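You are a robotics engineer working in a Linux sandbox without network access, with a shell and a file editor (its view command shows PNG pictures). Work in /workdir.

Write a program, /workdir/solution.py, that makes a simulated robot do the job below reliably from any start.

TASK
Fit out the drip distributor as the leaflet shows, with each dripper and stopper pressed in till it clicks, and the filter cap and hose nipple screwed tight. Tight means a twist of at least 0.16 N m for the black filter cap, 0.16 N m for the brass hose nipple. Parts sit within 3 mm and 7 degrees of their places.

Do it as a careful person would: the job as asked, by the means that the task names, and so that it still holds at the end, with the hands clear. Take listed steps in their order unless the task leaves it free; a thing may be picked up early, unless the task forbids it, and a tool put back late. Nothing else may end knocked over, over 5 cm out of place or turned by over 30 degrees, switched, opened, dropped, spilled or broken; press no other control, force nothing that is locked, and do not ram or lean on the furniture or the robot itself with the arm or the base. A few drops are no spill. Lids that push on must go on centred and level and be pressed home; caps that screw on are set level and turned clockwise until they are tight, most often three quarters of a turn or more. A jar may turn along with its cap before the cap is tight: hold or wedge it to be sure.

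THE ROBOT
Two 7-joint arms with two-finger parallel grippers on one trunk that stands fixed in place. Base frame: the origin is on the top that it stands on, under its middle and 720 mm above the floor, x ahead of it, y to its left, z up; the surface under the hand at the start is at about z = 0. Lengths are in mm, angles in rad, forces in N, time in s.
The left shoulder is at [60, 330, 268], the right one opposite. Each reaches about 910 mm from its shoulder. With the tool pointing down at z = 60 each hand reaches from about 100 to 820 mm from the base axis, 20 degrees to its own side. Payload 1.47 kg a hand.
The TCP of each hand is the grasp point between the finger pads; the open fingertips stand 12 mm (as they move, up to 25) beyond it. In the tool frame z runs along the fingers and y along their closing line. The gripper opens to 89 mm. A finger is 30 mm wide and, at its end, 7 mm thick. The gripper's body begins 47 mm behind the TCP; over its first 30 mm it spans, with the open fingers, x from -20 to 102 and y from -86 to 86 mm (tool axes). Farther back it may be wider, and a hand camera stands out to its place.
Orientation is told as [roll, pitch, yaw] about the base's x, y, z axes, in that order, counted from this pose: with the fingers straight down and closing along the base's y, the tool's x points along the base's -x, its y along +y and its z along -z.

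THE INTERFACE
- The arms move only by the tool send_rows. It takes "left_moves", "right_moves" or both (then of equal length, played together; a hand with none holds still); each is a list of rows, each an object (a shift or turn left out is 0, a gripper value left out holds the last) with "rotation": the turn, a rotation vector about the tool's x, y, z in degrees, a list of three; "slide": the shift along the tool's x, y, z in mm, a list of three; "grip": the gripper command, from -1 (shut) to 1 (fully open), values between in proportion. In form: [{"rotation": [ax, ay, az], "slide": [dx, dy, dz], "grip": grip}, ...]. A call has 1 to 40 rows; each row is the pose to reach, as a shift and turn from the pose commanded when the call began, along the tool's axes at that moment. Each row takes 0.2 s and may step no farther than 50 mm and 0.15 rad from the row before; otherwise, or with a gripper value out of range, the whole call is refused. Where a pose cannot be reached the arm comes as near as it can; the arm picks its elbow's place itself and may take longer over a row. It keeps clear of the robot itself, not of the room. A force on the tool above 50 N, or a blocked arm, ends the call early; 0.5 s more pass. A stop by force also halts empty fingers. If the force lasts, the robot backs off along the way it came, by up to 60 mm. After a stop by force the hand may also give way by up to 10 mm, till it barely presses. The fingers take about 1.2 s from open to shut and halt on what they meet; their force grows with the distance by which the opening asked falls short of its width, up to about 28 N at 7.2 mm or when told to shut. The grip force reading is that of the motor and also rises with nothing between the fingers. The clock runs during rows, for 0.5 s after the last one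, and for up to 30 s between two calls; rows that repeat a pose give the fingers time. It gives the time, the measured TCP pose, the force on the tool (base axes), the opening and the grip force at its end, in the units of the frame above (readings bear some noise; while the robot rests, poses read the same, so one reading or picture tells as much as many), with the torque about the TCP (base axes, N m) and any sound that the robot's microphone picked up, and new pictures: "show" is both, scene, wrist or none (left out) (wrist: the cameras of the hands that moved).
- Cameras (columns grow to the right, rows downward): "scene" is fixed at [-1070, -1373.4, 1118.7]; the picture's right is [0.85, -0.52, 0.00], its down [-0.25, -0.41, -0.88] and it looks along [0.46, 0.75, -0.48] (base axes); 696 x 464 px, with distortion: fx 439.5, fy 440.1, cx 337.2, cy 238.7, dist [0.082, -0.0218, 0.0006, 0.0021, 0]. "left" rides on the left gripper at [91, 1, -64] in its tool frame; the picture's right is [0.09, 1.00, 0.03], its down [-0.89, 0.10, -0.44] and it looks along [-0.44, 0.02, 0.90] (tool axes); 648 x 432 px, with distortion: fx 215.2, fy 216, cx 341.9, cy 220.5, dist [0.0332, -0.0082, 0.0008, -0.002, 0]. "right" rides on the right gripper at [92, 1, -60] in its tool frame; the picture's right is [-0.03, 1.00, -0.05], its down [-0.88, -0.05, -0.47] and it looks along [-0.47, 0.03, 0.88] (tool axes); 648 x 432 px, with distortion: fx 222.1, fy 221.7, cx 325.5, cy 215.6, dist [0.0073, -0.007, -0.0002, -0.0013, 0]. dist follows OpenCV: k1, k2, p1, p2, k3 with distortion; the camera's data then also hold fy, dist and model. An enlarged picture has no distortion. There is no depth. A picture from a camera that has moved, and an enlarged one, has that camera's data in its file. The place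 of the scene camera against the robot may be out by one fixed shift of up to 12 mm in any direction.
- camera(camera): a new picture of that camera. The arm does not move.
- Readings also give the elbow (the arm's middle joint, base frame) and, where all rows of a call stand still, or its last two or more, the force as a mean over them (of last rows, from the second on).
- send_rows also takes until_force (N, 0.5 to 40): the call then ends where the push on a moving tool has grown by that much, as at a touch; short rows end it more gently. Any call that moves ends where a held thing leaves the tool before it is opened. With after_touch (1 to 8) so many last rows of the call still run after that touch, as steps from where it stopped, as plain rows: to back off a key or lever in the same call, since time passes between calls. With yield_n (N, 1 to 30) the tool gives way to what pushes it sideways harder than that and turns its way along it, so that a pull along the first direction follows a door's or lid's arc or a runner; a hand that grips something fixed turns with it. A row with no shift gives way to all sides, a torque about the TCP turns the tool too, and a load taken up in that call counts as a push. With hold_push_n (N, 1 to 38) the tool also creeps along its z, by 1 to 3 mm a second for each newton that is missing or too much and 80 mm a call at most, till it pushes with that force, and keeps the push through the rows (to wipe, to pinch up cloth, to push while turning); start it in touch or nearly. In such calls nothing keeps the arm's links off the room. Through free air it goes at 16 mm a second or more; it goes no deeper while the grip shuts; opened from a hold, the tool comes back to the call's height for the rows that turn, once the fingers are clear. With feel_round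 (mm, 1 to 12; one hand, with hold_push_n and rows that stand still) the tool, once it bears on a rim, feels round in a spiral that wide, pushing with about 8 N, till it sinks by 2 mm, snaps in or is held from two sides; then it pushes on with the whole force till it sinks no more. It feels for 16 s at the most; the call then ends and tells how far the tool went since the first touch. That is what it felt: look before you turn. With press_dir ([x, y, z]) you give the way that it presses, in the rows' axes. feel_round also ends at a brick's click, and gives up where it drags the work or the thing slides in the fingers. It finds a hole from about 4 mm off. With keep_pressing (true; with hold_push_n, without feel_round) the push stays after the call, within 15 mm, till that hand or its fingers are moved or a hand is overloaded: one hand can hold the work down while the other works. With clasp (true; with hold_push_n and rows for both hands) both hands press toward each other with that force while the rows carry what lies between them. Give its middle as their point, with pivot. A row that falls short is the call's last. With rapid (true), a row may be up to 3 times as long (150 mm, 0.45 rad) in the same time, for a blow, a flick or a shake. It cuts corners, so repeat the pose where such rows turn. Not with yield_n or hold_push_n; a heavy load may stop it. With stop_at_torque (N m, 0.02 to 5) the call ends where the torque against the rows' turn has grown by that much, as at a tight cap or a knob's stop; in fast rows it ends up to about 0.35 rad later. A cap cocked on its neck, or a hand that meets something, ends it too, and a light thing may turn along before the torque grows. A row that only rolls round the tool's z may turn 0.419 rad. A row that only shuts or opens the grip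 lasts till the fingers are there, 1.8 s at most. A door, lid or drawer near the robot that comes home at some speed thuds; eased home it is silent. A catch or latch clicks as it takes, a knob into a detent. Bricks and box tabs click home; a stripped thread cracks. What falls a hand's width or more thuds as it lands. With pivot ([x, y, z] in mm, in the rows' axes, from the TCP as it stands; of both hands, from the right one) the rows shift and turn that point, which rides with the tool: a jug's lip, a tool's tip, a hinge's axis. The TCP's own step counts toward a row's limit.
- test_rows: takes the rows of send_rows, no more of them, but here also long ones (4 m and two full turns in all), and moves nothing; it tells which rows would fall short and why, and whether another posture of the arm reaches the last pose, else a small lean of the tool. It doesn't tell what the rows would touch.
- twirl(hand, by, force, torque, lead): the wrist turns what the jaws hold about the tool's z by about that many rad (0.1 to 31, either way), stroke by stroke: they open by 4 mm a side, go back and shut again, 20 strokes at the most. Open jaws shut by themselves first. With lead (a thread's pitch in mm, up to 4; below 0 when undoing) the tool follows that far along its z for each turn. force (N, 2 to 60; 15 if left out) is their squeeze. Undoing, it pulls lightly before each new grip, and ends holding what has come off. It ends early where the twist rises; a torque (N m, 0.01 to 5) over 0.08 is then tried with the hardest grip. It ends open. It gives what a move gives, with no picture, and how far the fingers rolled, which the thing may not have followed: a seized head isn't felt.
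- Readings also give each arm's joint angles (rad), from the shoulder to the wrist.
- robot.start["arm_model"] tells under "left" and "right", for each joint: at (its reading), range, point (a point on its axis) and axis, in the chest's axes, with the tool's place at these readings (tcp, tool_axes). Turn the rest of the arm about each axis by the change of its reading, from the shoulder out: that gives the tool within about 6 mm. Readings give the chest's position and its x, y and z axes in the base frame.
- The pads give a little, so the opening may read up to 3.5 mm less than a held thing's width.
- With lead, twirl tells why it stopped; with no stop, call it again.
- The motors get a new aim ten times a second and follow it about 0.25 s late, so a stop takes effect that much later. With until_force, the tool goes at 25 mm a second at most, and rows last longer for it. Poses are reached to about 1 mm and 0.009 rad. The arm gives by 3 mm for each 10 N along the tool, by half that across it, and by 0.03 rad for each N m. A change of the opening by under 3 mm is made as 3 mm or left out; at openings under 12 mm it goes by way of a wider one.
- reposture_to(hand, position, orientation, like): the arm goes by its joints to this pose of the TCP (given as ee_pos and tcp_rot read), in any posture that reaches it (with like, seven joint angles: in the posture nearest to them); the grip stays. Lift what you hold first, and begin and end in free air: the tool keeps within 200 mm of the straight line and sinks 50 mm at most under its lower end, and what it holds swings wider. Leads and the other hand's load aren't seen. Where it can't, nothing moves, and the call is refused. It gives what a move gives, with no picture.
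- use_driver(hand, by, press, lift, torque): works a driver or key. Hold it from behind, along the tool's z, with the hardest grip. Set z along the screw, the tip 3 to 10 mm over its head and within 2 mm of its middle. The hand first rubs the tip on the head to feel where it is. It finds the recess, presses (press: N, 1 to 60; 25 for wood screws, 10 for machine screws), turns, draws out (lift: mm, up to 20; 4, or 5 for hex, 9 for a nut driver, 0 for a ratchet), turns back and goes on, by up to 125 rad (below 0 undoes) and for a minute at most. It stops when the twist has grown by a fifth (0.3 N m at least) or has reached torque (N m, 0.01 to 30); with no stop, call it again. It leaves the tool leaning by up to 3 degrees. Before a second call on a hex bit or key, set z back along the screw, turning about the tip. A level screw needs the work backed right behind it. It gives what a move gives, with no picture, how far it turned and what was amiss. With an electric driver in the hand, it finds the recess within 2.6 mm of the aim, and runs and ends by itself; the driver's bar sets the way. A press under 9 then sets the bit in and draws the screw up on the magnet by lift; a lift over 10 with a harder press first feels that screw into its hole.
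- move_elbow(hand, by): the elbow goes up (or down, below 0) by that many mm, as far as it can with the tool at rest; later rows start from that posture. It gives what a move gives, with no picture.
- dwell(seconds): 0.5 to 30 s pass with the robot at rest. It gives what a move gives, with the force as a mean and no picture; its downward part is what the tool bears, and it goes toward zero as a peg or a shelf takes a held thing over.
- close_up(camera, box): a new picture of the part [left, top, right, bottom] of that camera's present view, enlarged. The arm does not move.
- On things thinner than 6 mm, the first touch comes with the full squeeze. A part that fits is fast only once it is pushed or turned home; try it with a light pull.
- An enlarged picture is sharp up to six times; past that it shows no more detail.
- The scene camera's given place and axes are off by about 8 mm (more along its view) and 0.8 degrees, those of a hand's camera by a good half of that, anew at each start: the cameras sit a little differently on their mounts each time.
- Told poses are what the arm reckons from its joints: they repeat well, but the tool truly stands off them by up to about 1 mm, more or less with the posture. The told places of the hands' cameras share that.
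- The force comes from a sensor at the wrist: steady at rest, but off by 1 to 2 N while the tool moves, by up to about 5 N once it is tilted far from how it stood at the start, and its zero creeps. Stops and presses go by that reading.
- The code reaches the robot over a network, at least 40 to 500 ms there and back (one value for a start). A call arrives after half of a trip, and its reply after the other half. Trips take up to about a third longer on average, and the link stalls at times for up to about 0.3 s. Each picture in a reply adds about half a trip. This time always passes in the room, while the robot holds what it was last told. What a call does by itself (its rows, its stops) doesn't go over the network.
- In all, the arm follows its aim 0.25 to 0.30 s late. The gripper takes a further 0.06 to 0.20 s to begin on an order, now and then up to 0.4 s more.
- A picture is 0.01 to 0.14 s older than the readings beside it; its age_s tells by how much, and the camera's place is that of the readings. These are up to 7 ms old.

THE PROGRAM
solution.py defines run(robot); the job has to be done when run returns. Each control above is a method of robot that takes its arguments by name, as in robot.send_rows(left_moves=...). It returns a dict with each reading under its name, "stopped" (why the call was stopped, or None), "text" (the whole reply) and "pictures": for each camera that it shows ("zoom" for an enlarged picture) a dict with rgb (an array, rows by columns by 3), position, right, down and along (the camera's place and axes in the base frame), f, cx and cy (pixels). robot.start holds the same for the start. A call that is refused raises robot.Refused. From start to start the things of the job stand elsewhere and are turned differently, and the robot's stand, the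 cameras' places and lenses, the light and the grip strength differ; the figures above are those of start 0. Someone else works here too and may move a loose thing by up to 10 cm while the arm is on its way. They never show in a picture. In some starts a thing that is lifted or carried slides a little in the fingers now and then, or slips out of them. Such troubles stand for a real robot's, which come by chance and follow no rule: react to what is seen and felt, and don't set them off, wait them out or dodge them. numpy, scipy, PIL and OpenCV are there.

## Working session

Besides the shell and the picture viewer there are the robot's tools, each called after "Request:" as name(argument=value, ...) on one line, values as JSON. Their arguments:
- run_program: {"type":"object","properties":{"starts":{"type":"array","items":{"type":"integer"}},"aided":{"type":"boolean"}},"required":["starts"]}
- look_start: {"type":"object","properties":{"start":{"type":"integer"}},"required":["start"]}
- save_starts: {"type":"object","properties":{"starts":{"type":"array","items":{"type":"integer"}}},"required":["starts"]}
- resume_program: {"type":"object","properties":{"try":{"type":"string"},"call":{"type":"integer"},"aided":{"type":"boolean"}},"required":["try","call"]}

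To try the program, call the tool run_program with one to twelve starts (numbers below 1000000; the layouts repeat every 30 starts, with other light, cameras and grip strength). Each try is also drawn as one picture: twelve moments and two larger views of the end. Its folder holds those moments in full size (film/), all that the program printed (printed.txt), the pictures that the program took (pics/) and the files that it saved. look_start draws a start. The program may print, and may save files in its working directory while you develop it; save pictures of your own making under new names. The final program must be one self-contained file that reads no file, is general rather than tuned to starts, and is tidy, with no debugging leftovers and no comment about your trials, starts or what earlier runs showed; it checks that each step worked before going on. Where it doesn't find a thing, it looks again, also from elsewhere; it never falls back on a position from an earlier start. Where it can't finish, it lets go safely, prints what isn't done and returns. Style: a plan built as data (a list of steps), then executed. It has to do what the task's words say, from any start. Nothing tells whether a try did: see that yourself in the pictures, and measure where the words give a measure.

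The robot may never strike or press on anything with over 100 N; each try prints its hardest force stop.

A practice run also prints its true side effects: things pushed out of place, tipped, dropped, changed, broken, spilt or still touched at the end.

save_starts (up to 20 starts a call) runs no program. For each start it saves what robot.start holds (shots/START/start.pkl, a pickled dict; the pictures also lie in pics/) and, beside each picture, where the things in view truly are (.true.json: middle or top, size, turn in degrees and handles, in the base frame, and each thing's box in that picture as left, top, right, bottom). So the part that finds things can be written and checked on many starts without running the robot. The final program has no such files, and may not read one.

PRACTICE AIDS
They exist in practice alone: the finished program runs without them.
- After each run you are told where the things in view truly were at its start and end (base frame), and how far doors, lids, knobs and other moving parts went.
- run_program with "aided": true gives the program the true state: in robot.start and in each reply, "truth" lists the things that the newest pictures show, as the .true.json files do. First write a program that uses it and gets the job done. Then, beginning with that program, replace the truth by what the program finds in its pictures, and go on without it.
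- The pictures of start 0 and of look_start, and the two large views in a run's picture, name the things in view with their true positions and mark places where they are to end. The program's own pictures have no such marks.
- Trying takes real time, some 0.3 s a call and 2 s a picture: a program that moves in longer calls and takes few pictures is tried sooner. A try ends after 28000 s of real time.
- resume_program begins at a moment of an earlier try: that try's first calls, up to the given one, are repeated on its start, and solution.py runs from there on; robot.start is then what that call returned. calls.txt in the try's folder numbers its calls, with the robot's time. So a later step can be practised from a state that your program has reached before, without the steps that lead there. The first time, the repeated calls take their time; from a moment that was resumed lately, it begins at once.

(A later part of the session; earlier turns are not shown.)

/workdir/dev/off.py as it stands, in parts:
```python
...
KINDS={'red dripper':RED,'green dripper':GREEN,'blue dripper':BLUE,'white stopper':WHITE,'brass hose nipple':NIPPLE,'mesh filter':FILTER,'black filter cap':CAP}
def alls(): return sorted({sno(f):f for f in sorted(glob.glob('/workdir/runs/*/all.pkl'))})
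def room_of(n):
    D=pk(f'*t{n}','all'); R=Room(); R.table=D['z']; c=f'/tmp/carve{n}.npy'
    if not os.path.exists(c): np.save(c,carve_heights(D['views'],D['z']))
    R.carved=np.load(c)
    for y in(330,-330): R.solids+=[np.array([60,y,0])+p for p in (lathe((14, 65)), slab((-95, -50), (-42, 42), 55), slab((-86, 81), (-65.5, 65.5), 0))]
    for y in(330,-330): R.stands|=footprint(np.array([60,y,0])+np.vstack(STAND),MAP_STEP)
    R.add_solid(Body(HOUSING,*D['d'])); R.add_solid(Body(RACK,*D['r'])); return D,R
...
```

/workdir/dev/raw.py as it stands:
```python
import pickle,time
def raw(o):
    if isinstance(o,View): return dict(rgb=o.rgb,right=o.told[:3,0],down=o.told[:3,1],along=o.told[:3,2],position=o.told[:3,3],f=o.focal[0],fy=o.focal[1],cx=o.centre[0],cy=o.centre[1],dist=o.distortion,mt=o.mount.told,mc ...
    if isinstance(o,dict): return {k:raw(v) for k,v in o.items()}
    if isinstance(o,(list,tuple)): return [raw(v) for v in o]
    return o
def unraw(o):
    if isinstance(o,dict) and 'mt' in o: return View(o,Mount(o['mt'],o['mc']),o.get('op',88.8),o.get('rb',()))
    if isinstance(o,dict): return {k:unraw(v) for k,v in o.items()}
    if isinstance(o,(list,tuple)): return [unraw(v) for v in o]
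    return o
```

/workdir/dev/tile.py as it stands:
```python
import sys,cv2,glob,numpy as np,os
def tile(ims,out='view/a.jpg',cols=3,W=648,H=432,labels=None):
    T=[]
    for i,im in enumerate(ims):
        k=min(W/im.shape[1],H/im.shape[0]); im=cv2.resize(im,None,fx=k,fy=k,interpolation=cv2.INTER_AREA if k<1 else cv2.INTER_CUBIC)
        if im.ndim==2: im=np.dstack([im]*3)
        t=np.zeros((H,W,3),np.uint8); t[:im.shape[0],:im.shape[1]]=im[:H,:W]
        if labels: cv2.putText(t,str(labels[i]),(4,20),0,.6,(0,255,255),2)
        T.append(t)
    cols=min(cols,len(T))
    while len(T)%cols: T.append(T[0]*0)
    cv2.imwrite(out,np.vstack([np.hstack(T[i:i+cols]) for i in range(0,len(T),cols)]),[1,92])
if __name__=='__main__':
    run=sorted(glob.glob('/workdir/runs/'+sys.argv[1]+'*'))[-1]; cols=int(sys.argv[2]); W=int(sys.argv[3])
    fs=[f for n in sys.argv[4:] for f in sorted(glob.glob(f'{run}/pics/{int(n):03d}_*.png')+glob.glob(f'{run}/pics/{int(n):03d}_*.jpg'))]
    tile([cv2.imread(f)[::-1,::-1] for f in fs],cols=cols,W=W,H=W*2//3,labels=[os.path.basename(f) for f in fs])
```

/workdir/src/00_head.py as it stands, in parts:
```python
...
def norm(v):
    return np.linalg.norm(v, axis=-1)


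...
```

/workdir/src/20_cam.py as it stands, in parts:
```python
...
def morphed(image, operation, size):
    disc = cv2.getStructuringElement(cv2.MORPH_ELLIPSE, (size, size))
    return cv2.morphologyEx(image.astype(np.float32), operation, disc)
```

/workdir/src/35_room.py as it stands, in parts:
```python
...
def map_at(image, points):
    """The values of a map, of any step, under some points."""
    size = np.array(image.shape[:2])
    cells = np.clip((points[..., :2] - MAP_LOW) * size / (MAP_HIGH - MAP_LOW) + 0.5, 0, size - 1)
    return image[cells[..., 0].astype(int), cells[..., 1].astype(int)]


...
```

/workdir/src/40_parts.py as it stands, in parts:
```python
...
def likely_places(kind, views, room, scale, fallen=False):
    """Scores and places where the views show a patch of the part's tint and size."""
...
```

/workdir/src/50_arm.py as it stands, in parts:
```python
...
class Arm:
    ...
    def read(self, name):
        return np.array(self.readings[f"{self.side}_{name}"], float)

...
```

Request:
run_program(starts=[30,32,34,36,39,46,55])

```text
start 30: the program ran to its end; ended at 1736 s after 1038 calls; force stops 0; side effects: none; picture: runs/027_start30/film.png
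truly, at the start (base frame, mm): red dripper middle [232.0, -726.0, 10.0], turned 132.0 degrees; green dripper middle [390.0, -518.0, 10.0], turned -103.0 degrees; white stopper middle [118.0, -653.0, 8.0], turned -164.0 degrees; red dripper middle [62.0, -598.0, 10.0], turned 45.0 degrees; blue dripper middle [406.0, -671.0, 10.0], turned -113.0 degrees; white stopper middle [463.0, -687.0, 8.0], turned -175.0 degrees; red dripper middle [192.0, -650.0, 12.0], turned -96.0 degrees; blue dripper middle [259.0, -545.0, 12.0], turned 175.0 degrees; black filter cap middle [164.0, -419.0, 20.0], turned 86.0 degrees; brass hose nipple middle [183.0, -299.0, 12.0], turned -159.0 degrees; steel hoop middle [417.0, 14.0, 8.0], turned -38.0 degrees; pressing plate middle [245.0, -13.0, 48.0], turned -111.0 degrees; red yoke middle [303.0, 139.0, 8.0], turned 4.0 degrees; brass spreader middle [327.0, -708.0, 10.0], turned -65.0 degrees; drip distributor leaflet middle [524.0, -376.0, 127.0], turned -82.0 degrees; black piston nut middle [383.0, -864.0, 7.0], turned -109.0 degrees
truly, at the end (base frame, mm): red dripper middle [232.0, -726.0, 10.0], turned 132.0 degrees; green dripper middle [390.0, -518.0, 10.0], turned -103.0 degrees; white stopper middle [118.0, -653.0, 8.0], turned -164.0 degrees; red dripper middle [62.0, -598.0, 10.0], turned 45.0 degrees; blue dripper middle [406.0, -671.0, 10.0], turned -113.0 degrees; white stopper middle [463.0, -687.0, 8.0], turned -175.0 degrees; red dripper middle [192.0, -650.0, 12.0], turned -96.0 degrees; blue dripper middle [259.0, -545.0, 12.0], turned 175.0 degrees; black filter cap middle [303.0, -276.0, 71.0], turned -164.0 degrees; brass hose nipple middle [253.0, -247.0, 60.0], turned 0.0 degrees
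Stopped: no loose filter cap was found. Not done: filter cap at the well, red dripper at the back port 1, red dripper at the front port 3, red dripper at the back port 4, blue dripper at the front port 1, blue dripper at the front port 4, green dripper at the back port 2, white stopper at the front port 2, white stopper at the back port 3.

start 32: the program ran to its end; ended at 1592 s after 962 calls; force stops 0; side effects: none; picture: runs/027_start32/film.png
truly, at the start (base frame, mm): mesh filter middle [448.0, 392.0, 24.0], turned -163.0 degrees; red dripper middle [504.0, 170.0, 7.0], turned 26.0 degrees; green dripper middle [57.0, 198.0, 7.0], turned -27.0 degrees; white stopper middle [327.0, 205.0, 5.0], turned -58.0 degrees; red dripper middle [61.0, 125.0, 7.0], turned 171.0 degrees; blue dripper middle [377.0, 165.0, 7.0], turned -162.0 degrees; white stopper middle [429.0, 203.0, 5.0], turned 127.0 degrees; red dripper middle [381.0, 212.0, 7.0], turned 41.0 degrees; blue dripper middle [190.0, 214.0, 7.0], turned 103.0 degrees; black filter cap middle [136.0, 587.0, 16.0], turned -69.0 degrees; brass hose nipple middle [400.0, 455.0, 9.0], turned -15.0 degrees; pump piston leaflet middle [519.0, -93.0, 130.0], turned -92.0 degrees; red valve disc middle [355.0, 30.0, 2.0], turned -57.0 degrees; black piston nut middle [374.0, -124.0, 5.0], turned -133.0 degrees; new leather middle [364.0, -196.0, 3.0], turned -58.0 degrees; brass spreader middle [174.0, 10.0, 8.0], turned -130.0 degrees
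truly, at the end (base frame, mm): red dripper middle [292.0, 405.0, 55.0], turned -102.0 degrees; green dripper middle [291.0, 359.0, 55.0], turned -78.0 degrees; white stopper middle [245.0, 361.0, 51.0], turned -65.0 degrees; red dripper middle [288.0, 268.0, 55.0], turned -13.0 degrees; blue dripper middle [246.0, 406.0, 55.0], turned -49.0 degrees; white stopper middle [289.0, 314.0, 51.0], turned -14.0 degrees; red dripper middle [244.0, 315.0, 55.0], turned -78.0 degrees; blue dripper middle [243.0, 270.0, 55.0], turned -75.0 degrees; black filter cap middle [286.0, 467.0, 66.0], turned 61.0 degrees; brass hose nipple middle [241.0, 501.0, 55.0], turned -149.0 degrees; wire guard middle [486.0, -434.0, 48.0], turned 178.0 degrees; short wall middle [487.0, -406.0, 48.0], turned 178.0 degrees
The drip distributor is fitted out.

start 34: the program ran to its end; ended at 1742 s after 1063 calls; force stops 0; side effects: none; picture: runs/027_start34/film.png
truly, at the start (base frame, mm): mesh filter middle [453.0, 586.0, 18.0], turned 29.0 degrees; red dripper middle [169.0, 31.0, 2.0], turned -144.0 degrees; green dripper middle [391.0, 113.0, 2.0], turned -96.0 degrees; white stopper middle [395.0, 178.0, 0.0], turned -114.0 degrees; red dripper middle [53.0, 117.0, 2.0], turned 95.0 degrees; blue dripper middle [265.0, 14.0, 2.0], turned -134.0 degrees; white stopper middle [314.0, 51.0, 0.0], turned 24.0 degrees; blue dripper middle [10.0, 190.0, 2.0], turned -104.0 degrees; black filter cap middle [403.0, 450.0, 10.0], turned 56.0 degrees; brass hose nipple middle [359.0, 373.0, 4.0], turned -10.0 degrees; pump piston leaflet middle [495.0, -132.0, 119.0], turned -92.0 degrees; red valve disc middle [324.0, -18.0, -3.0], turned -79.0 degrees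; drip distributor leaflet middle [599.0, 310.0, 119.0], turned -86.0 degrees; black piston nut middle [337.0, -167.0, -1.0], turned -68.0 degrees; brass spreader middle [155.0, -37.0, 2.0], turned -48.0 degrees; steel hoop middle [418.0, 691.0, -1.0], turned -131.0 degrees
truly, at the end (base frame, mm): red dripper middle [266.0, 233.0, 49.0], turned -30.0 degrees; green dripper middle [269.0, 323.0, 49.0], turned -44.0 degrees; white stopper middle [268.0, 278.0, 45.0], turned 132.0 degrees; red dripper middle [223.0, 279.0, 49.0], turned -3.0 degrees; blue dripper middle [226.0, 369.0, 49.0], turned -11.0 degrees; white stopper middle [224.0, 324.0, 45.0], turned -31.0 degrees; red dripper middle [271.0, 367.0, 49.0], turned -56.0 degrees; blue dripper middle [221.0, 234.0, 49.0], turned 11.0 degrees; black filter cap middle [265.0, 429.0, 59.0], turned 121.0 degrees; brass hose nipple middle [221.0, 463.0, 49.0], turned 7.0 degrees; wire guard middle [460.0, -473.0, 43.0], turned 178.0 degrees; short wall middle [461.0, -445.0, 43.0], turned 178.0 degrees
The drip distributor is fitted out.

start 36: the program ran to its end; ended at 868 s after 413 calls; force stops 1, the hardest at 50 N; side effects: none; picture: runs/027_start36/film.png
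truly, at the start (base frame, mm): mesh filter middle [244.0, -32.0, 24.0], turned 173.0 degrees; red dripper middle [196.0, -437.0, 9.0], turned 168.0 degrees; green dripper middle [159.0, -589.0, 8.0], turned -136.0 degrees; white stopper middle [133.0, -540.0, 6.0], turned -104.0 degrees; red dripper middle [376.0, -614.0, 7.0], turned 87.0 degrees; blue dripper middle [112.0, -450.0, 7.0], turned -78.0 degrees; white stopper middle [367.0, -554.0, 6.0], turned -67.0 degrees; red dripper middle [168.0, -423.0, 7.0], turned -102.0 degrees; blue dripper middle [367.0, -486.0, 7.0], turned 126.0 degrees; black filter cap middle [401.0, -117.0, 16.0], turned -1.0 degrees; drip distributor leaflet middle [588.0, -88.0, 125.0], turned -79.0 degrees; steel hoop middle [344.0, 118.0, 7.0], turned -101.0 degrees; red valve disc middle [289.0, -697.0, 3.0], turned -39.0 degrees; brass spreader middle [274.0, -616.0, 8.0], turned -72.0 degrees; split leather middle [227.0, -966.0, 4.0], turned -130.0 degrees; red yoke middle [300.0, 265.0, 6.0], turned -16.0 degrees
truly, at the end (base frame, mm): red dripper middle [504.0, -337.0, 8.0], turned 45.0 degrees; green dripper middle [159.0, -589.0, 8.0], turned -136.0 degrees; white stopper middle [133.0, -540.0, 6.0], turned -104.0 degrees; red dripper middle [258.0, -231.0, 54.0], turned 10.0 degrees; blue dripper middle [112.0, -450.0, 7.0], turned -78.0 degrees; white stopper middle [367.0, -554.0, 6.0], turned -67.0 degrees; red dripper middle [168.0, -423.0, 7.0], turned -102.0 degrees; blue dripper middle [367.0, -486.0, 7.0], turned 126.0 degrees; black filter cap middle [247.0, -172.0, 64.0], turned -162.0 degrees; brass hose nipple middle [201.0, -143.0, 54.0], turned -130.0 degrees; berry press leaflet middle [549.0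, 427.0, 125.0], turned -86.0 degrees; berry press pan middle [210.0, 406.0, 88.0], turned -86.0 degrees
Stopped: the red dripper stands in its port but did not click. Not done: red dripper at the back port 1, red dripper at the front port 3, red dripper at the back port 4, blue dripper at the front port 1, blue dripper at the front port 4, green dripper at the back port 2, white stopper at the front port 2, white stopper at the back port 3.

start 39: the program ran to its end; ended at 1324 s after 835 calls; force stops 0; side effects: none; picture: runs/027_start39/film.png
truly, at the start (base frame, mm): mesh filter middle [177.0, 66.0, 21.0], turned -47.0 degrees; red dripper middle [-21.0, -481.0, 5.0], turned 89.0 degrees; green dripper middle [338.0, -587.0, 5.0], turned -132.0 degrees; white stopper middle [242.0, -608.0, 3.0], turned -14.0 degrees; red dripper middle [215.0, -518.0, 17.0], turned -138.0 degrees; blue dripper middle [87.0, -484.0, 5.0], turned -120.0 degrees; white stopper middle [345.0, -521.0, 3.0], turned -135.0 degrees; red dripper middle [74.0, -431.0, 5.0], turned -91.0 degrees; blue dripper middle [56.0, -564.0, 5.0], turned 103.0 degrees; black filter cap middle [328.0, -113.0, 13.0], turned 18.0 degrees; brass hose nipple middle [308.0, -205.0, 7.0], turned 149.0 degrees; drip distributor leaflet middle [592.0, -254.0, 126.0], turned -78.0 degrees; steel hoop middle [391.0, 95.0, 3.0], turned -143.0 degrees; brass spreader middle [113.0, -643.0, 5.0], turned -106.0 degrees; black piston nut middle [240.0, -737.0, 3.0], turned -126.0 degrees; split leather middle [165.0, -908.0, 1.0], turned -38.0 degrees
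truly, at the end (base frame, mm): red dripper middle [204.0, -327.0, 50.0], turned -30.0 degrees; green dripper middle [248.0, -284.0, 50.0], turned 2.0 degrees; white stopper middle [247.0, -328.0, 46.0], turned 20.0 degrees; red dripper middle [246.0, -371.0, 50.0], turned -80.0 degrees; blue dripper middle [206.0, -240.0, 50.0], turned 87.0 degrees; white stopper middle [205.0, -283.0, 46.0], turned -9.0 degrees; red dripper middle [250.0, -241.0, 50.0], turned 56.0 degrees; blue dripper middle [203.0, -370.0, 50.0], turned 11.0 degrees; black filter cap middle [244.0, -181.0, 60.0], turned 99.0 degrees; brass hose nipple middle [201.0, -149.0, 50.0], turned 6.0 degrees; berry press pan middle [259.0, 398.0, 90.0], turned -92.0 degrees
The drip distributor is fitted out.

start 46: the program ran to its end; ended at 1129 s after 730 calls; force stops 0; side effects: none; picture: runs/027_start46/film.png
truly, at the start (base frame, mm): mesh filter middle [82.0, 736.0, 19.0], turned 106.0 degrees; red dripper middle [442.0, 221.0, 1.0], turned 178.0 degrees; green dripper middle [2.0, 203.0, 1.0], turned 103.0 degrees; red dripper middle [169.0, 128.0, 1.0], turned 96.0 degrees; blue dripper middle [379.0, 267.0, 1.0], turned -13.0 degrees; white stopper middle [271.0, 100.0, -1.0], turned 93.0 degrees; red dripper middle [210.0, 263.0, 8.0], turned 48.0 degrees; blue dripper middle [380.0, 200.0, 1.0], turned -24.0 degrees; black filter cap middle [326.0, 477.0, 11.0], turned 93.0 degrees; brass hose nipple middle [367.0, 337.0, 3.0], turned 114.0 degrees; drip distributor leaflet middle [551.0, 503.0, 126.0], turned -99.0 degrees; pump piston leaflet middle [532.0, -7.0, 126.0], turned -86.0 degrees; black piston nut middle [391.0, -17.0, -2.0], turned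 -91.0 degrees; red valve disc middle [303.0, 20.0, -4.0], turned -61.0 degrees; steel hoop middle [378.0, 825.0, -1.0], turned -57.0 degrees; new leather middle [367.0, -227.0, -3.0], turned -122.0 degrees
truly, at the end (base frame, mm): red dripper middle [442.0, 221.0, 1.0], turned 178.0 degrees; green dripper middle [2.0, 203.0, 1.0], turned 103.0 degrees; red dripper middle [215.0, 365.0, 53.0], turned -122.0 degrees; blue dripper middle [379.0, 267.0, 1.0], turned -13.0 degrees; white stopper middle [271.0, 100.0, -1.0], turned 93.0 degrees; red dripper middle [256.0, 466.0, 53.0], turned -78.0 degrees; blue dripper middle [380.0, 200.0, 1.0], turned -24.0 degrees; black filter cap middle [242.0, 533.0, 64.0], turned 20.0 degrees; brass hose nipple middle [191.0, 564.0, 53.0], turned -129.0 degrees
Stopped: no loose red dripper was found. Not done: red dripper at the back port 4, blue dripper at the front port 1, blue dripper at the front port 4, green dripper at the back port 2, white stopper at the front port 2, white stopper at the back port 3.

start 55: the program ran to its end; ended at 1055 s after 592 calls; force stops 0; side effects: none; picture: runs/027_start55/film.png
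truly, at the start (base frame, mm): mesh filter middle [176.0, 774.0, 22.0], turned 110.0 degrees; red dripper middle [55.0, 234.0, 3.0], turned 95.0 degrees; green dripper middle [322.0, 277.0, 3.0], turned 7.0 degrees; white stopper middle [344.0, 92.0, 1.0], turned -94.0 degrees; red dripper middle [456.0, 261.0, 3.0], turned 138.0 degrees; blue dripper middle [181.0, 277.0, 14.0], turned -6.0 degrees; white stopper middle [395.0, 274.0, 1.0], turned -25.0 degrees; red dripper middle [3.0, 210.0, 3.0], turned -166.0 degrees; blue dripper middle [60.0, 153.0, 3.0], turned -169.0 degrees; black filter cap middle [362.0, 564.0, 13.0], turned -55.0 degrees; brass hose nipple middle [105.0, 727.0, 6.0], turned -67.0 degrees; pump piston leaflet middle [489.0, -29.0, 116.0], turned -92.0 degrees; red valve disc middle [289.0, 74.0, -2.0], turned -81.0 degrees; black piston nut middle [315.0, -52.0, 0.0], turned -57.0 degrees; pressing plate middle [246.0, 887.0, 43.0], turned -95.0 degrees; brass spreader middle [197.0, 62.0, 3.0], turned -137.0 degrees
truly, at the end (base frame, mm): red dripper middle [270.0, 474.0, 56.0], turned -57.0 degrees; green dripper middle [322.0, 277.0, 3.0], turned 7.0 degrees; white stopper middle [344.0, 92.0, 1.0], turned -94.0 degrees; red dripper middle [216.0, 376.0, 56.0], turned 125.0 degrees; blue dripper middle [181.0, 277.0, 14.0], turned -6.0 degrees; white stopper middle [395.0, 274.0, 1.0], turned -25.0 degrees; red dripper middle [444.0, 426.0, 3.0], turned -45.0 degrees; blue dripper middle [60.0, 153.0, 3.0], turned -169.0 degrees; black filter cap middle [264.0, 542.0, 67.0], turned 137.0 degrees; brass hose nipple middle [215.0, 580.0, 56.0], turned -163.0 degrees; wire guard middle [452.0, -369.0, 44.0], turned 178.0 degrees
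Stopped: the red dripper could not be brought to its seat. Not done: red dripper at the back port 4, blue dripper at the front port 1, blue dripper at the front port 4, green dripper at the back port 2, white stopper at the front port 2, white stopper at the back port 3.
```

```bash
cd /workdir; python dev/ins.py '027*'
```

```text
027_start30
 10 hose nipple |r d-37 B |r r120 B |r r-105 B |r r105 B |r r-110 skew-72 R R laid |r d-45 R t16.3 FR[1.4,-0.8,-5.2] tw tw tw tw H0.03
 272 mesh filter |r d30 t32. H1.01
 358 filter cap |r d-45 t17.5 tw tw tw tw tw tw tw <the filter cap does not become tight> ? ? ? ? ? ? ? ? ? ? ? ? ? ? ? ? ? ? ? |r d50 B |r r-45 B |r d50 B |r d57 B |r d57 B |r d-37 B |r r-10 skew35 B |r r50 skew-35 B |r r30 skew-35 B |r r-10 skew55 B |r r-60 B |r r-75 B |r r60 B |r r60 B |r r-60 B |r r30 skew-55 B |r r-30 skew35
 1736 END 297 MB 237.02
027_start32
 11 hose nipple |l d-45 R R t11. tw tw tw tw tw H-0.78
 218 mesh filter |l d-15 t36.5 FR[-1.1,-0.5,-32.8] H1.66
 283 filter cap |l d-30 t14.8 tw tw tw H-0.81
 454 red dripper ? |l r135 R laid |r d-30 R t11.9 FR[-0.2,-0.9,-7.9] p14 snap p22
 597 red dripper |l r90 laid |r d-30 R t5. p14 snap p22
 705 red dripper ? ? ? ? ? ? ? ? |r d-37 R t5.5 p14 p22 H1.04 p26 p32 snap p38
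 908 blue dripper |r r-70 skew-72 laid |r d-30 R t5. p14 snap p22
 1043 blue dripper |r d-45 R t12.5 FR[0.1,-1.0,-8.2] p14 snap p22
 1119 green dripper |l r135 laid |l d-30 <no free way for the left arm> |l d-45 <no free way for the left arm> <no free way for the left arm> laid |r d-30 R t12.7 FR[-0.3,-2.5,-8.9] p14 snap p22
 1325 white stopper |l r130 skew72 laid |r d-30 R t5.1 p14 p22 R R R R H2.68 p26 snap p32
 1461 white stopper |l r90 laid |r d-37 R t11.4 FR[0.1,-0.1,-7.2] p14 p22 H1.25 snap p26
 1592 END 274 MB 161.32
027_start34
 10 hose nipple |l d-37 R R t15. FR[-0.4,0.3,-0.5] tw tw tw tw tw tw R H-0.05
 289 mesh filter |l d30 t33.8 H1.16
 368 filter cap |l d40 t13.6 tw tw tw tw H0.09
 545 red dripper |r d65 R t12.4 FR[0.1,-2.9,-8.7] p14 snap p22
 621 red dripper |r r-110 skew72 laid |r d-37 R t4. p14 snap p22
 752 red dripper |l d-45 R t13.3 FR[0.3,0.2,-1.1] p14 p22 H2.11 p26 p32 p38 p38 H2.01 p26 p32 p38 snap p38
 887 blue dripper |r r90 laid |l d50 R STOP <the left arm was stopped: stopped (left > |r d57 t11.3 FR[0.6,-1.7,-0.6] p14 snap p22
 1066 blue dripper |l r-105 <no free way for the left arm> R R R laid |l d-30 R t13. FR[-1.7,-0.2,-8.5] p14 snap p22
 1210 green dripper |l d-45 R R t5.4 p14 p22 H2.11 p26 p32 p38 snap p38
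 1300 white stopper |l r-90 skew-55 laid |l d-37 R R t14.7 FR[0.2,-1.5,-8.7] p14 p22 R R R <the right hand fell short: out of reach> R R R H3.55 p26 p32 p38 snap p38
 1484 white stopper R <the right hand fell short: out of reach> R <the right hand fell short: out of reach> R <the right hand fell short: out of reach> R <the right hand fell short: out of reach> ? ? ? ? ? ? |l d-37 STOP <the left arm was stopped: stopped (left > ? |r r-90 laid |r d-37 R t5.3 p14 snap p22
 1742 END 272 MB 156.2
027_start36
 10 hose nipple |r r-75 <the fingers missed the hose nipple> ? |r r-105 R laid |l d-30 R t12.1 tw tw tw tw tw H0.13
 339 mesh filter |l d0 t30.3 H0.55
 439 filter cap ? |l d0 t13.5 tw tw tw tw H0.35
 651 red dripper |r r-150 skew-35 STOP <the right hand fell short: stopped in ro> thud ? |r r-90 laid |l d-30 R R t12.9 FR[-0.1,0.5,-7.8] p14 p22 H2.24 p26 p32 p38 p38 H2.14 p26 p32 p38 p38 snap
 868 END 269 MB 68.66
027_start39
 9 hose nipple |l r-75 laid |l d-45 R t15.6 FR[1.0,1.8,-4.8] tw tw tw tw tw H-0.9
 267 mesh filter |l d15 t4.7 H-0.37
 328 filter cap ? ? ? |l d-0 t14.3 tw tw tw tw H-0.59
 523 red dripper |r r135 B |r r110 skew-88 R R laid |l d-30 R t4.6 p14 snap p22
 640 red dripper |r d-45 R t5.2 snap p14
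 698 red dripper |r d-37 t12.2 FR[-3.1,1.6,-8.2] p14 p22 H1.59 snap p26
 768 blue dripper |r r-120 laid |l d-30 t13. FR[0.1,1.6,-8.1] p14 snap p22
 879 blue dripper |r r-60 laid |r d-37 R R t6.2 p14 snap p22
 974 green dripper |r r-90 laid |r d-30 R R t4.5 p14 snap p22
 1070 white stopper ? ? |r r-90 laid |r d-30 R R t12.8 FR[-2.2,0.5,-8.4] p14 p22 H1.57 snap p26
 1220 white stopper |r r-90 laid |r d-37 R R t12.7 snap FR[-1.3,-0.1,-9.6]
 1324 END 270 MB 143.06
027_start46
 10 hose nipple |r r105 laid |l d-45 R R t10.5 tw tw tw tw H1.24
 254 mesh filter ? |l d-15 t3.6 H0.58
 327 filter cap R R R ? |l d-30 t13.3 tw tw tw tw H0.25
 517 red dripper |l d-15 <the fingers met something on their way t> |l d57 t13.1 FR[2.1,-6.0,-8.3] p14 p22 <the red dripper is not in its port> ? |l d57 R R t5.5 p14 p22 H2.37 snap p26
 711 red dripper |r r-90 <the fingers missed the red dripper> ? |r d-45 R t4.6 p14 p22 B R R R H2.57 snap p26
 860 red dripper ? ? ? ? ? <neither camera gets a view of the place> ? ? ?
 1128 END 268 MB 99.46
027_start55
 10 hose nipple |l d-30 t15.2 FR[0.6,-0.1,-0.7] tw tw tw tw tw H-1.15
 227 mesh filter ? |l d15 t36.9 H-0.39
 296 filter cap ? |l d30 t16.9 tw tw tw H-0.7
 466 red dripper |l d50 R t3.1 p14 snap p22
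 522 red dripper |l r-90 laid |l d65 R R R R R t12.1 FR[-1.4,-0.1,-0.8] p14 snap p22
 643 red dripper R R R R R STOP <the left hand fell short: stopped in row> |r r-150 skew-35 STOP <the right hand fell short: stopped in ro> ? ? ? ? ? ? ? ? ? ? |l r150 <no free way for the left arm> <no free way for the left arm> <no free way for the left arm> <no free way for the left arm> <no free way for the left arm> R R R <t
 1054 END 280 MB 172.54
```

```bash
cd /workdir; awk '/STEP filter cap/{f=1} f' runs/027_start30/log.txt | sed -n 9,20p | cut -c1-190; echo; tail -22 runs/027_start36/log.txt | cut -c1-110; echo; awk '/STEP red dripper at the back port 4/{f=1} f' runs/027_start46/log.txt | cut -c1-110; echo; awk '/STEP red dripper at the back port 4/{f=1} f' runs/027_start55/log.txt | grep -v "no way there" | cut -c1-150 | uniq -f1 | head -36
```

```text
418   touch 4 [ 0.5 -0.9 17.5]
436   over left -15 0
461   twirl [ 303.2 -275.3   95.5] -179 ['fingers rolled: 6.004', 'strokes: 3']
490   twirl [ 303.9 -275.9   95.9] -163 ['fingers rolled: 6.004', 'strokes: 3']
520   twirl [ 304.  -275.4   95.9] -148 ['fingers rolled: 6.004', 'strokes: 3']
550   twirl [ 302.6 -275.8   95.8] -132 ['fingers rolled: 6.004', 'strokes: 4']
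581   twirl [ 303.1 -276.2   97.1] -116 ['fingers rolled: 6.004', 'strokes: 4']
611   twirl [ 302.2 -276.7   98.3] -100 ['fingers rolled: 6.004', 'strokes: 4']
642   twirl [ 302.2 -276.7  100.8] -84 ['fingers rolled: 6.004', 'strokes: 4']
642 TROUBLE the filter cap does not become tight
665 identify filter cap [ 304.  -274.3   77.2] None #18
673 identify filter cap [ 150.  -284.    29.5] None #19

799   seat [-0.9  0.2  1.8] #33
807   touch 4 [ 0.7 -0.7 12.9]
810   push 9 {'feel_round': 4} [ 277.6 -231.7   70.1] [0.2 0.  1.7] [-0.1, 0.5, -7.8]
812   push 14 {} [ 278.  -232.    69.8] [-3.5  5.1 11.4] None
815   push 22 {} [ 278.  -232.1   69.5] [-7.1  9.6 17.6] None
821   check [-2.9 -0.3 -0.7] [-0.3  0.5  0.2] m0.80 s0.63 #34
827   over left -15 -12
830   touch 3 [ 0.1 -0.6 11.2]
830   height 2.24
833   push 26 {} [ 266.1 -236.4   93.9] [-4.8  7.4 22.5] None
835   push 32 {} [ 268.2 -238.3   93. ] [-5.5  8.2 28.4] None
837   push 38 {} [ 269.4 -240.1   91.6] [-6.9  9.1 35.3] None
840   push 38 {} [ 269.4 -240.2   91.5] [-6.9  9.4 35.6] None
847   over left -15 -12
850   touch 3 [ 0.3 -0.4 11.1]
850   height 2.14
852   push 26 {} [ 266.5 -236.1   93.9] [-5.   8.3 23.6] None
855   push 32 {} [ 267.6 -237.1   93.5] [-5.6  9.4 29.5] None
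857   push 38 {} [ 270.  -239.9   91.9] [-6.3  8.5 34.2] None
860   push 38 {} [ 270.2 -240.3   91.4] [-6.9 10.1 36.5] None
862   HEARD snap send_rows
868 END 269 MB 68.66

860 STEP red dripper at the back port 4
873 identify red dripper [304.   24.    4.6] None #47
926 identify red dripper [254.  466.   38.6] [256.  467.   52.5] h-44 e86 m1.00 #48
966 identify red dripper [ 482.  1006.     4.6] None #49
973 identify red dripper [338.  960.    4.6] None #50
981 identify red dripper [468.  998.    4.6] None #51
990 identify red dripper [232.  380.   38.6] [216.6 365.1  59.1] h-162 e-62 m0.86 #52
997 identify red dripper [252.  474.   38.6] [254.4 466.1  48.1] h-53 e-76 m0.85 #53
1004 identify red dripper [216.  366.   38.6] None #54
1052 identify red dripper [216.  364.   38.6] [215.1 365.6  52.3] h-54 e84 m1.00 #55
1060 identify red dripper [254.  466.   38.6] [256.8 466.2  54.3] h-75 e-62 m0.84 #56
1060 TROUBLE neither camera gets a view of the place
1102 identify red dripper [482.  994.    4.6] None #57
1113 identify red dripper [322.  966.    4.6] None #58
1122 identify red dripper [ 514.  1038.     4.6] None #59
1128 END 268 MB 99.46

643 STEP red dripper at the back port 4
652   STOP send_rows stopped in row 4 (left hand): the arm was blocked (arm near the robot's body); the commanded pose is now the measured one [1.8 0.
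652 TROUBLE the left hand fell short: stopped in row 4 (left hand): the arm was blocked (arm near the robot's body); the commanded pose is now the mea
660 identify red dripper [290.   74.    7.7] [281.   67.6   5.4] h128 e-35 m0.70 #33
660  choose right 9.46 rough phi-150 skew-35 play10
680   hover [1.4 1.  0. ] [ 1.6 -2.3 -3.9] m0.59 s0.14 #34
686   STOP send_rows stopped in row 3 (right hand): the held thing left the tool; the commanded pose is now the measured one [ 0.  -0.3 -0.3]
686 TROUBLE the right hand fell short: stopped in row 3 (right hand): the held thing left the tool; the commanded pose is now the measured one
706 identify red dripper [281.   67.6   5.4] None #35
718 identify red dripper [ 564.  1002.     7.7] None #36
727 identify red dripper [416.  954.    7.7] None #37
736 identify red dripper [ 550.  1030.     7.7] None #38
742 identify red dripper [552.  986.    7.7] None #39
750 identify red dripper [376.  970.    7.7] None #40
759 identify red dripper [ 568.  1028.     7.7] None #41
771 identify red dripper [572.  986.    7.7] None #42
781 identify red dripper [392.  952.    7.7] None #43
792 identify red dripper [ 566.  1068.     7.7] None #44
837 identify red dripper [  6.  204.    7.7] [  4.3 210.2   3.7] h14 e0 m0.96 #45
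837  choose left 7.98 rough phi150 skew-0 play16
860   hover [-1.2 -0.2 -0. ] [0. 0. 0.] m0.96 s0.92 #46
867   took 0.12
867   hand [-0.6 -0.1 -0.5] [-0.5  2.1  0.3] m0.93 s1.00 #47
867 TROUBLE no free way for the left arm
926 TROUBLE the left hand fell short: out of reach
930 TROUBLE no free way for the left arm
939 TROUBLE the left hand fell short: out of reach
940 TROUBLE no free way for the left arm
950 TROUBLE the left hand fell short: out of reach
951 TROUBLE no free way for the left arm
961 TROUBLE the left hand fell short: out of reach
962 TROUBLE no free way for the left arm
972 TROUBLE the left hand fell short: out of reach
973 TROUBLE no free way for the left arm
983 TROUBLE the left hand fell short: out of reach
984 TROUBLE no free way for the left arm
```

```bash
cd /workdir; grep -h "twirl \[" runs/027_start32/log.txt | cut -c1-170 | tail -5; cat runs/02[017]_*/log.txt | awk '$2=="identify" && $(NF-1)!="None"{print $3,$(NF-2),$(NF-1)}' | awk '{m=substr($3,2); if(m<0.88) print}' | sort | tr '\n' ';'; cat > dev/t14.py <<'E'
exec(open('/workdir/dev/off.py').read())
for n in alls():
    D,R=room_of(n); sc=D['d'][1]; c=D['d'][0][:3,3]; out=[]
    for name,k in KINDS.items():
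        P=sorted([(s*(1 if abs(p[1]-c[1])<520 else .3),p) for s,p in likely_places(k,D['views'],R,sc)],key=lambda x:-x[0])
        T=[np.array(t['centre']) for t,_,_ in D['parts'] if t['name']==name]
        rk=[next((i for i,(s,p) in enumerate(P) if norm((p-t)[:2])<16),None) for t in T]
        out.append(name.split()[0]+':'+','.join(str(r) if r is not None else f'-{t[:2]}{map_at(morphed(R.loose, cv2.MORPH_OPEN, 31),t)}' for r,t in zip(rk,T)))
    print(n,*out)
E
python dev/t14.py; sed -n '/STEP red dripper at the back port 4/,/choose/p' runs/027_start32/log.txt | cut -c1-100; sed -n '/STEP white stopper at the back/,/choose/p' runs/027_start34/log.txt | cut -c1-100; grep -n -A22 "^def with_leaflets" src/30_map.py | cut -d- -f2-
```

```text
181   twirl [241.1 501.3  72. ] -71 ['fingers rolled: 6.004', 'strokes: 3']
204   twirl [240.4 501.3  71.4] 20 ['fingers rolled: 1.082', 'strokes: 3', 'stopped: the twist at the wrist rose to the torque asked for']
366   twirl [285.6 467.5  88.5] -89 ['fingers rolled: 6.004', 'strokes: 3']
395   twirl [285.7 467.4  85.9] -73 ['fingers rolled: 6.004', 'strokes: 3']
441   twirl [285.8 467.9  83.4] -14 ['fingers rolled: 5.271', 'strokes: 6', 'stopped: the twist at the wrist rose to the torque asked for']
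filter e1 m0.72;filter e90 m0.81;filter e90 m0.82;filter e90 m0.86;filter e90 m0.86;filter e90 m0.86;hose e0 m0.83;hose e0 m0.84;hose e87 m0.78;mesh e86 m0.84;mesh e88 m0.86;mesh e90 m0.70;mesh e90 m0.71;red e-35 m0.70;red e-44 m0.72;red e-62 m0.84;red e-62 m0.86;red e-76 m0.85;red e0 m0.75;red e0 m0.76;30 red:2,0,1 green:0 blue:0,1 white:2,0 brass:0 mesh:0 black:0
32 red:2,1,0 green:0 blue:1,0 white:0,1 brass:0 mesh:0 black:0
34 red:0,1,2 green:0 blue:1,0 white:1,0 brass:0 mesh:0 black:0
36 red:2,0,1 green:0 blue:1,0 white:1,0 brass:0 mesh:0 black:1
39 red:0,1,2 green:0 blue:0,1 white:2,3 brass:0 mesh:0 black:1
42 red:1,0,2 green:0 blue:1,0 white:2,1 brass:0 mesh:0 black:1
46 red:0,-[442. 221.]35.20000076293945,1 green:0 blue:0,1 white:0,1 brass:0 mesh:1 black:1
55 red:1,0,2 green:0 blue:0,1 white:0,2 brass:0 mesh:1 black:1
705 STEP red dripper at the back port 4
727 identify red dripper [580.  932.   11.3] None #35
737 identify red dripper [382.  926.   11.3] None #36
746 identify red dripper [584.  960.   11.3] None #37
753 identify red dripper [582.  912.   11.3] None #38
762 identify red dripper [436.  932.   11.3] None #39
772 identify red dripper [558.  916.   11.3] None #40
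780 identify red dripper [560.  962.   11.3] None #41
790 identify red dripper [582.  976.   11.3] None #42
839 identify red dripper [ 64.  124.   11.3] [ 62.7 124.8   7.3] h-9 e0 m0.99 #43
839  choose right 4.12 direct phi-37 skew0 play16
1484 STEP white stopper at the back port 3
1484 TROUBLE reposture_to was refused: it found no way there; nothing moved
1491 TROUBLE the right hand fell short: out of reach
1491 TROUBLE reposture_to was refused: it found no way there; nothing moved
1494 TROUBLE the right hand fell short: out of reach
1494 TROUBLE reposture_to was refused: it found no way there; nothing moved
1496 TROUBLE the right hand fell short: out of reach
1496 TROUBLE reposture_to was refused: it found no way there; nothing moved
1500 TROUBLE the right hand fell short: out of reach
1509 identify white stopper [222.  -90.    3.4] None #73
1520 identify white stopper [344.  568.    3.4] None #74
1527 identify white stopper [300.  456.    3.4] None #75
1535 identify white stopper [258.   76.    3.4] None #76
1543 identify white stopper [188.  242.    3.4] None #77
1550 identify white stopper [192.  430.    3.4] None #78
1596 identify white stopper [398.  184.    3.4] [398.8 185.7  -0.6] h67 e0 m1.00 #79
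1596  choose left 5.46 direct phi-37 skew-0 play16
89:def with_leaflets(heights):
    """Give the leaflets their true slope and their overhanging sides, which carving misses."""
    first = int((LEAFLETS_FROM - MAP_LOW[0]) / MAP_STEP)
    near, far = heights[:first], heights[first:].copy()
    broad = morphed(morphed(near > 240, cv2.MORPH_OPEN, 25), cv2.MORPH_DILATE, 45)
    lines = [cv2.line(np.zeros((61, 141), np.uint8), (0, 30 - d), (140, 30 + d), 1)
             for d in range(-30, 31, 5)]
    long = np.any([cv2.morphologyEx((far > 30).astype(np.uint8), cv2.MORPH_OPEN, line,
                                    borderValue=0) for line in lines], axis=0)
    ceiling, floor = near[-1] + 10, np.zeros(far.shape[1])
    for row, line in enumerate(far):
        ceiling = np.minimum(ndimage.maximum_filter1d(ceiling, 1 + 2 * (row % 2)) + 3.6, line + 10)
        floor = ndimage.maximum_filter1d(floor, 1 if row % 4 else 3)
        floor = np.maximum(floor + 3.4 * (floor > 0), 4 * long[row])
        line[:] = np.minimum(np.maximum(np.minimum(line, ceiling), floor), TALLEST)
    return np.vstack([np.maximum(near, TALLEST * broad), far])
```

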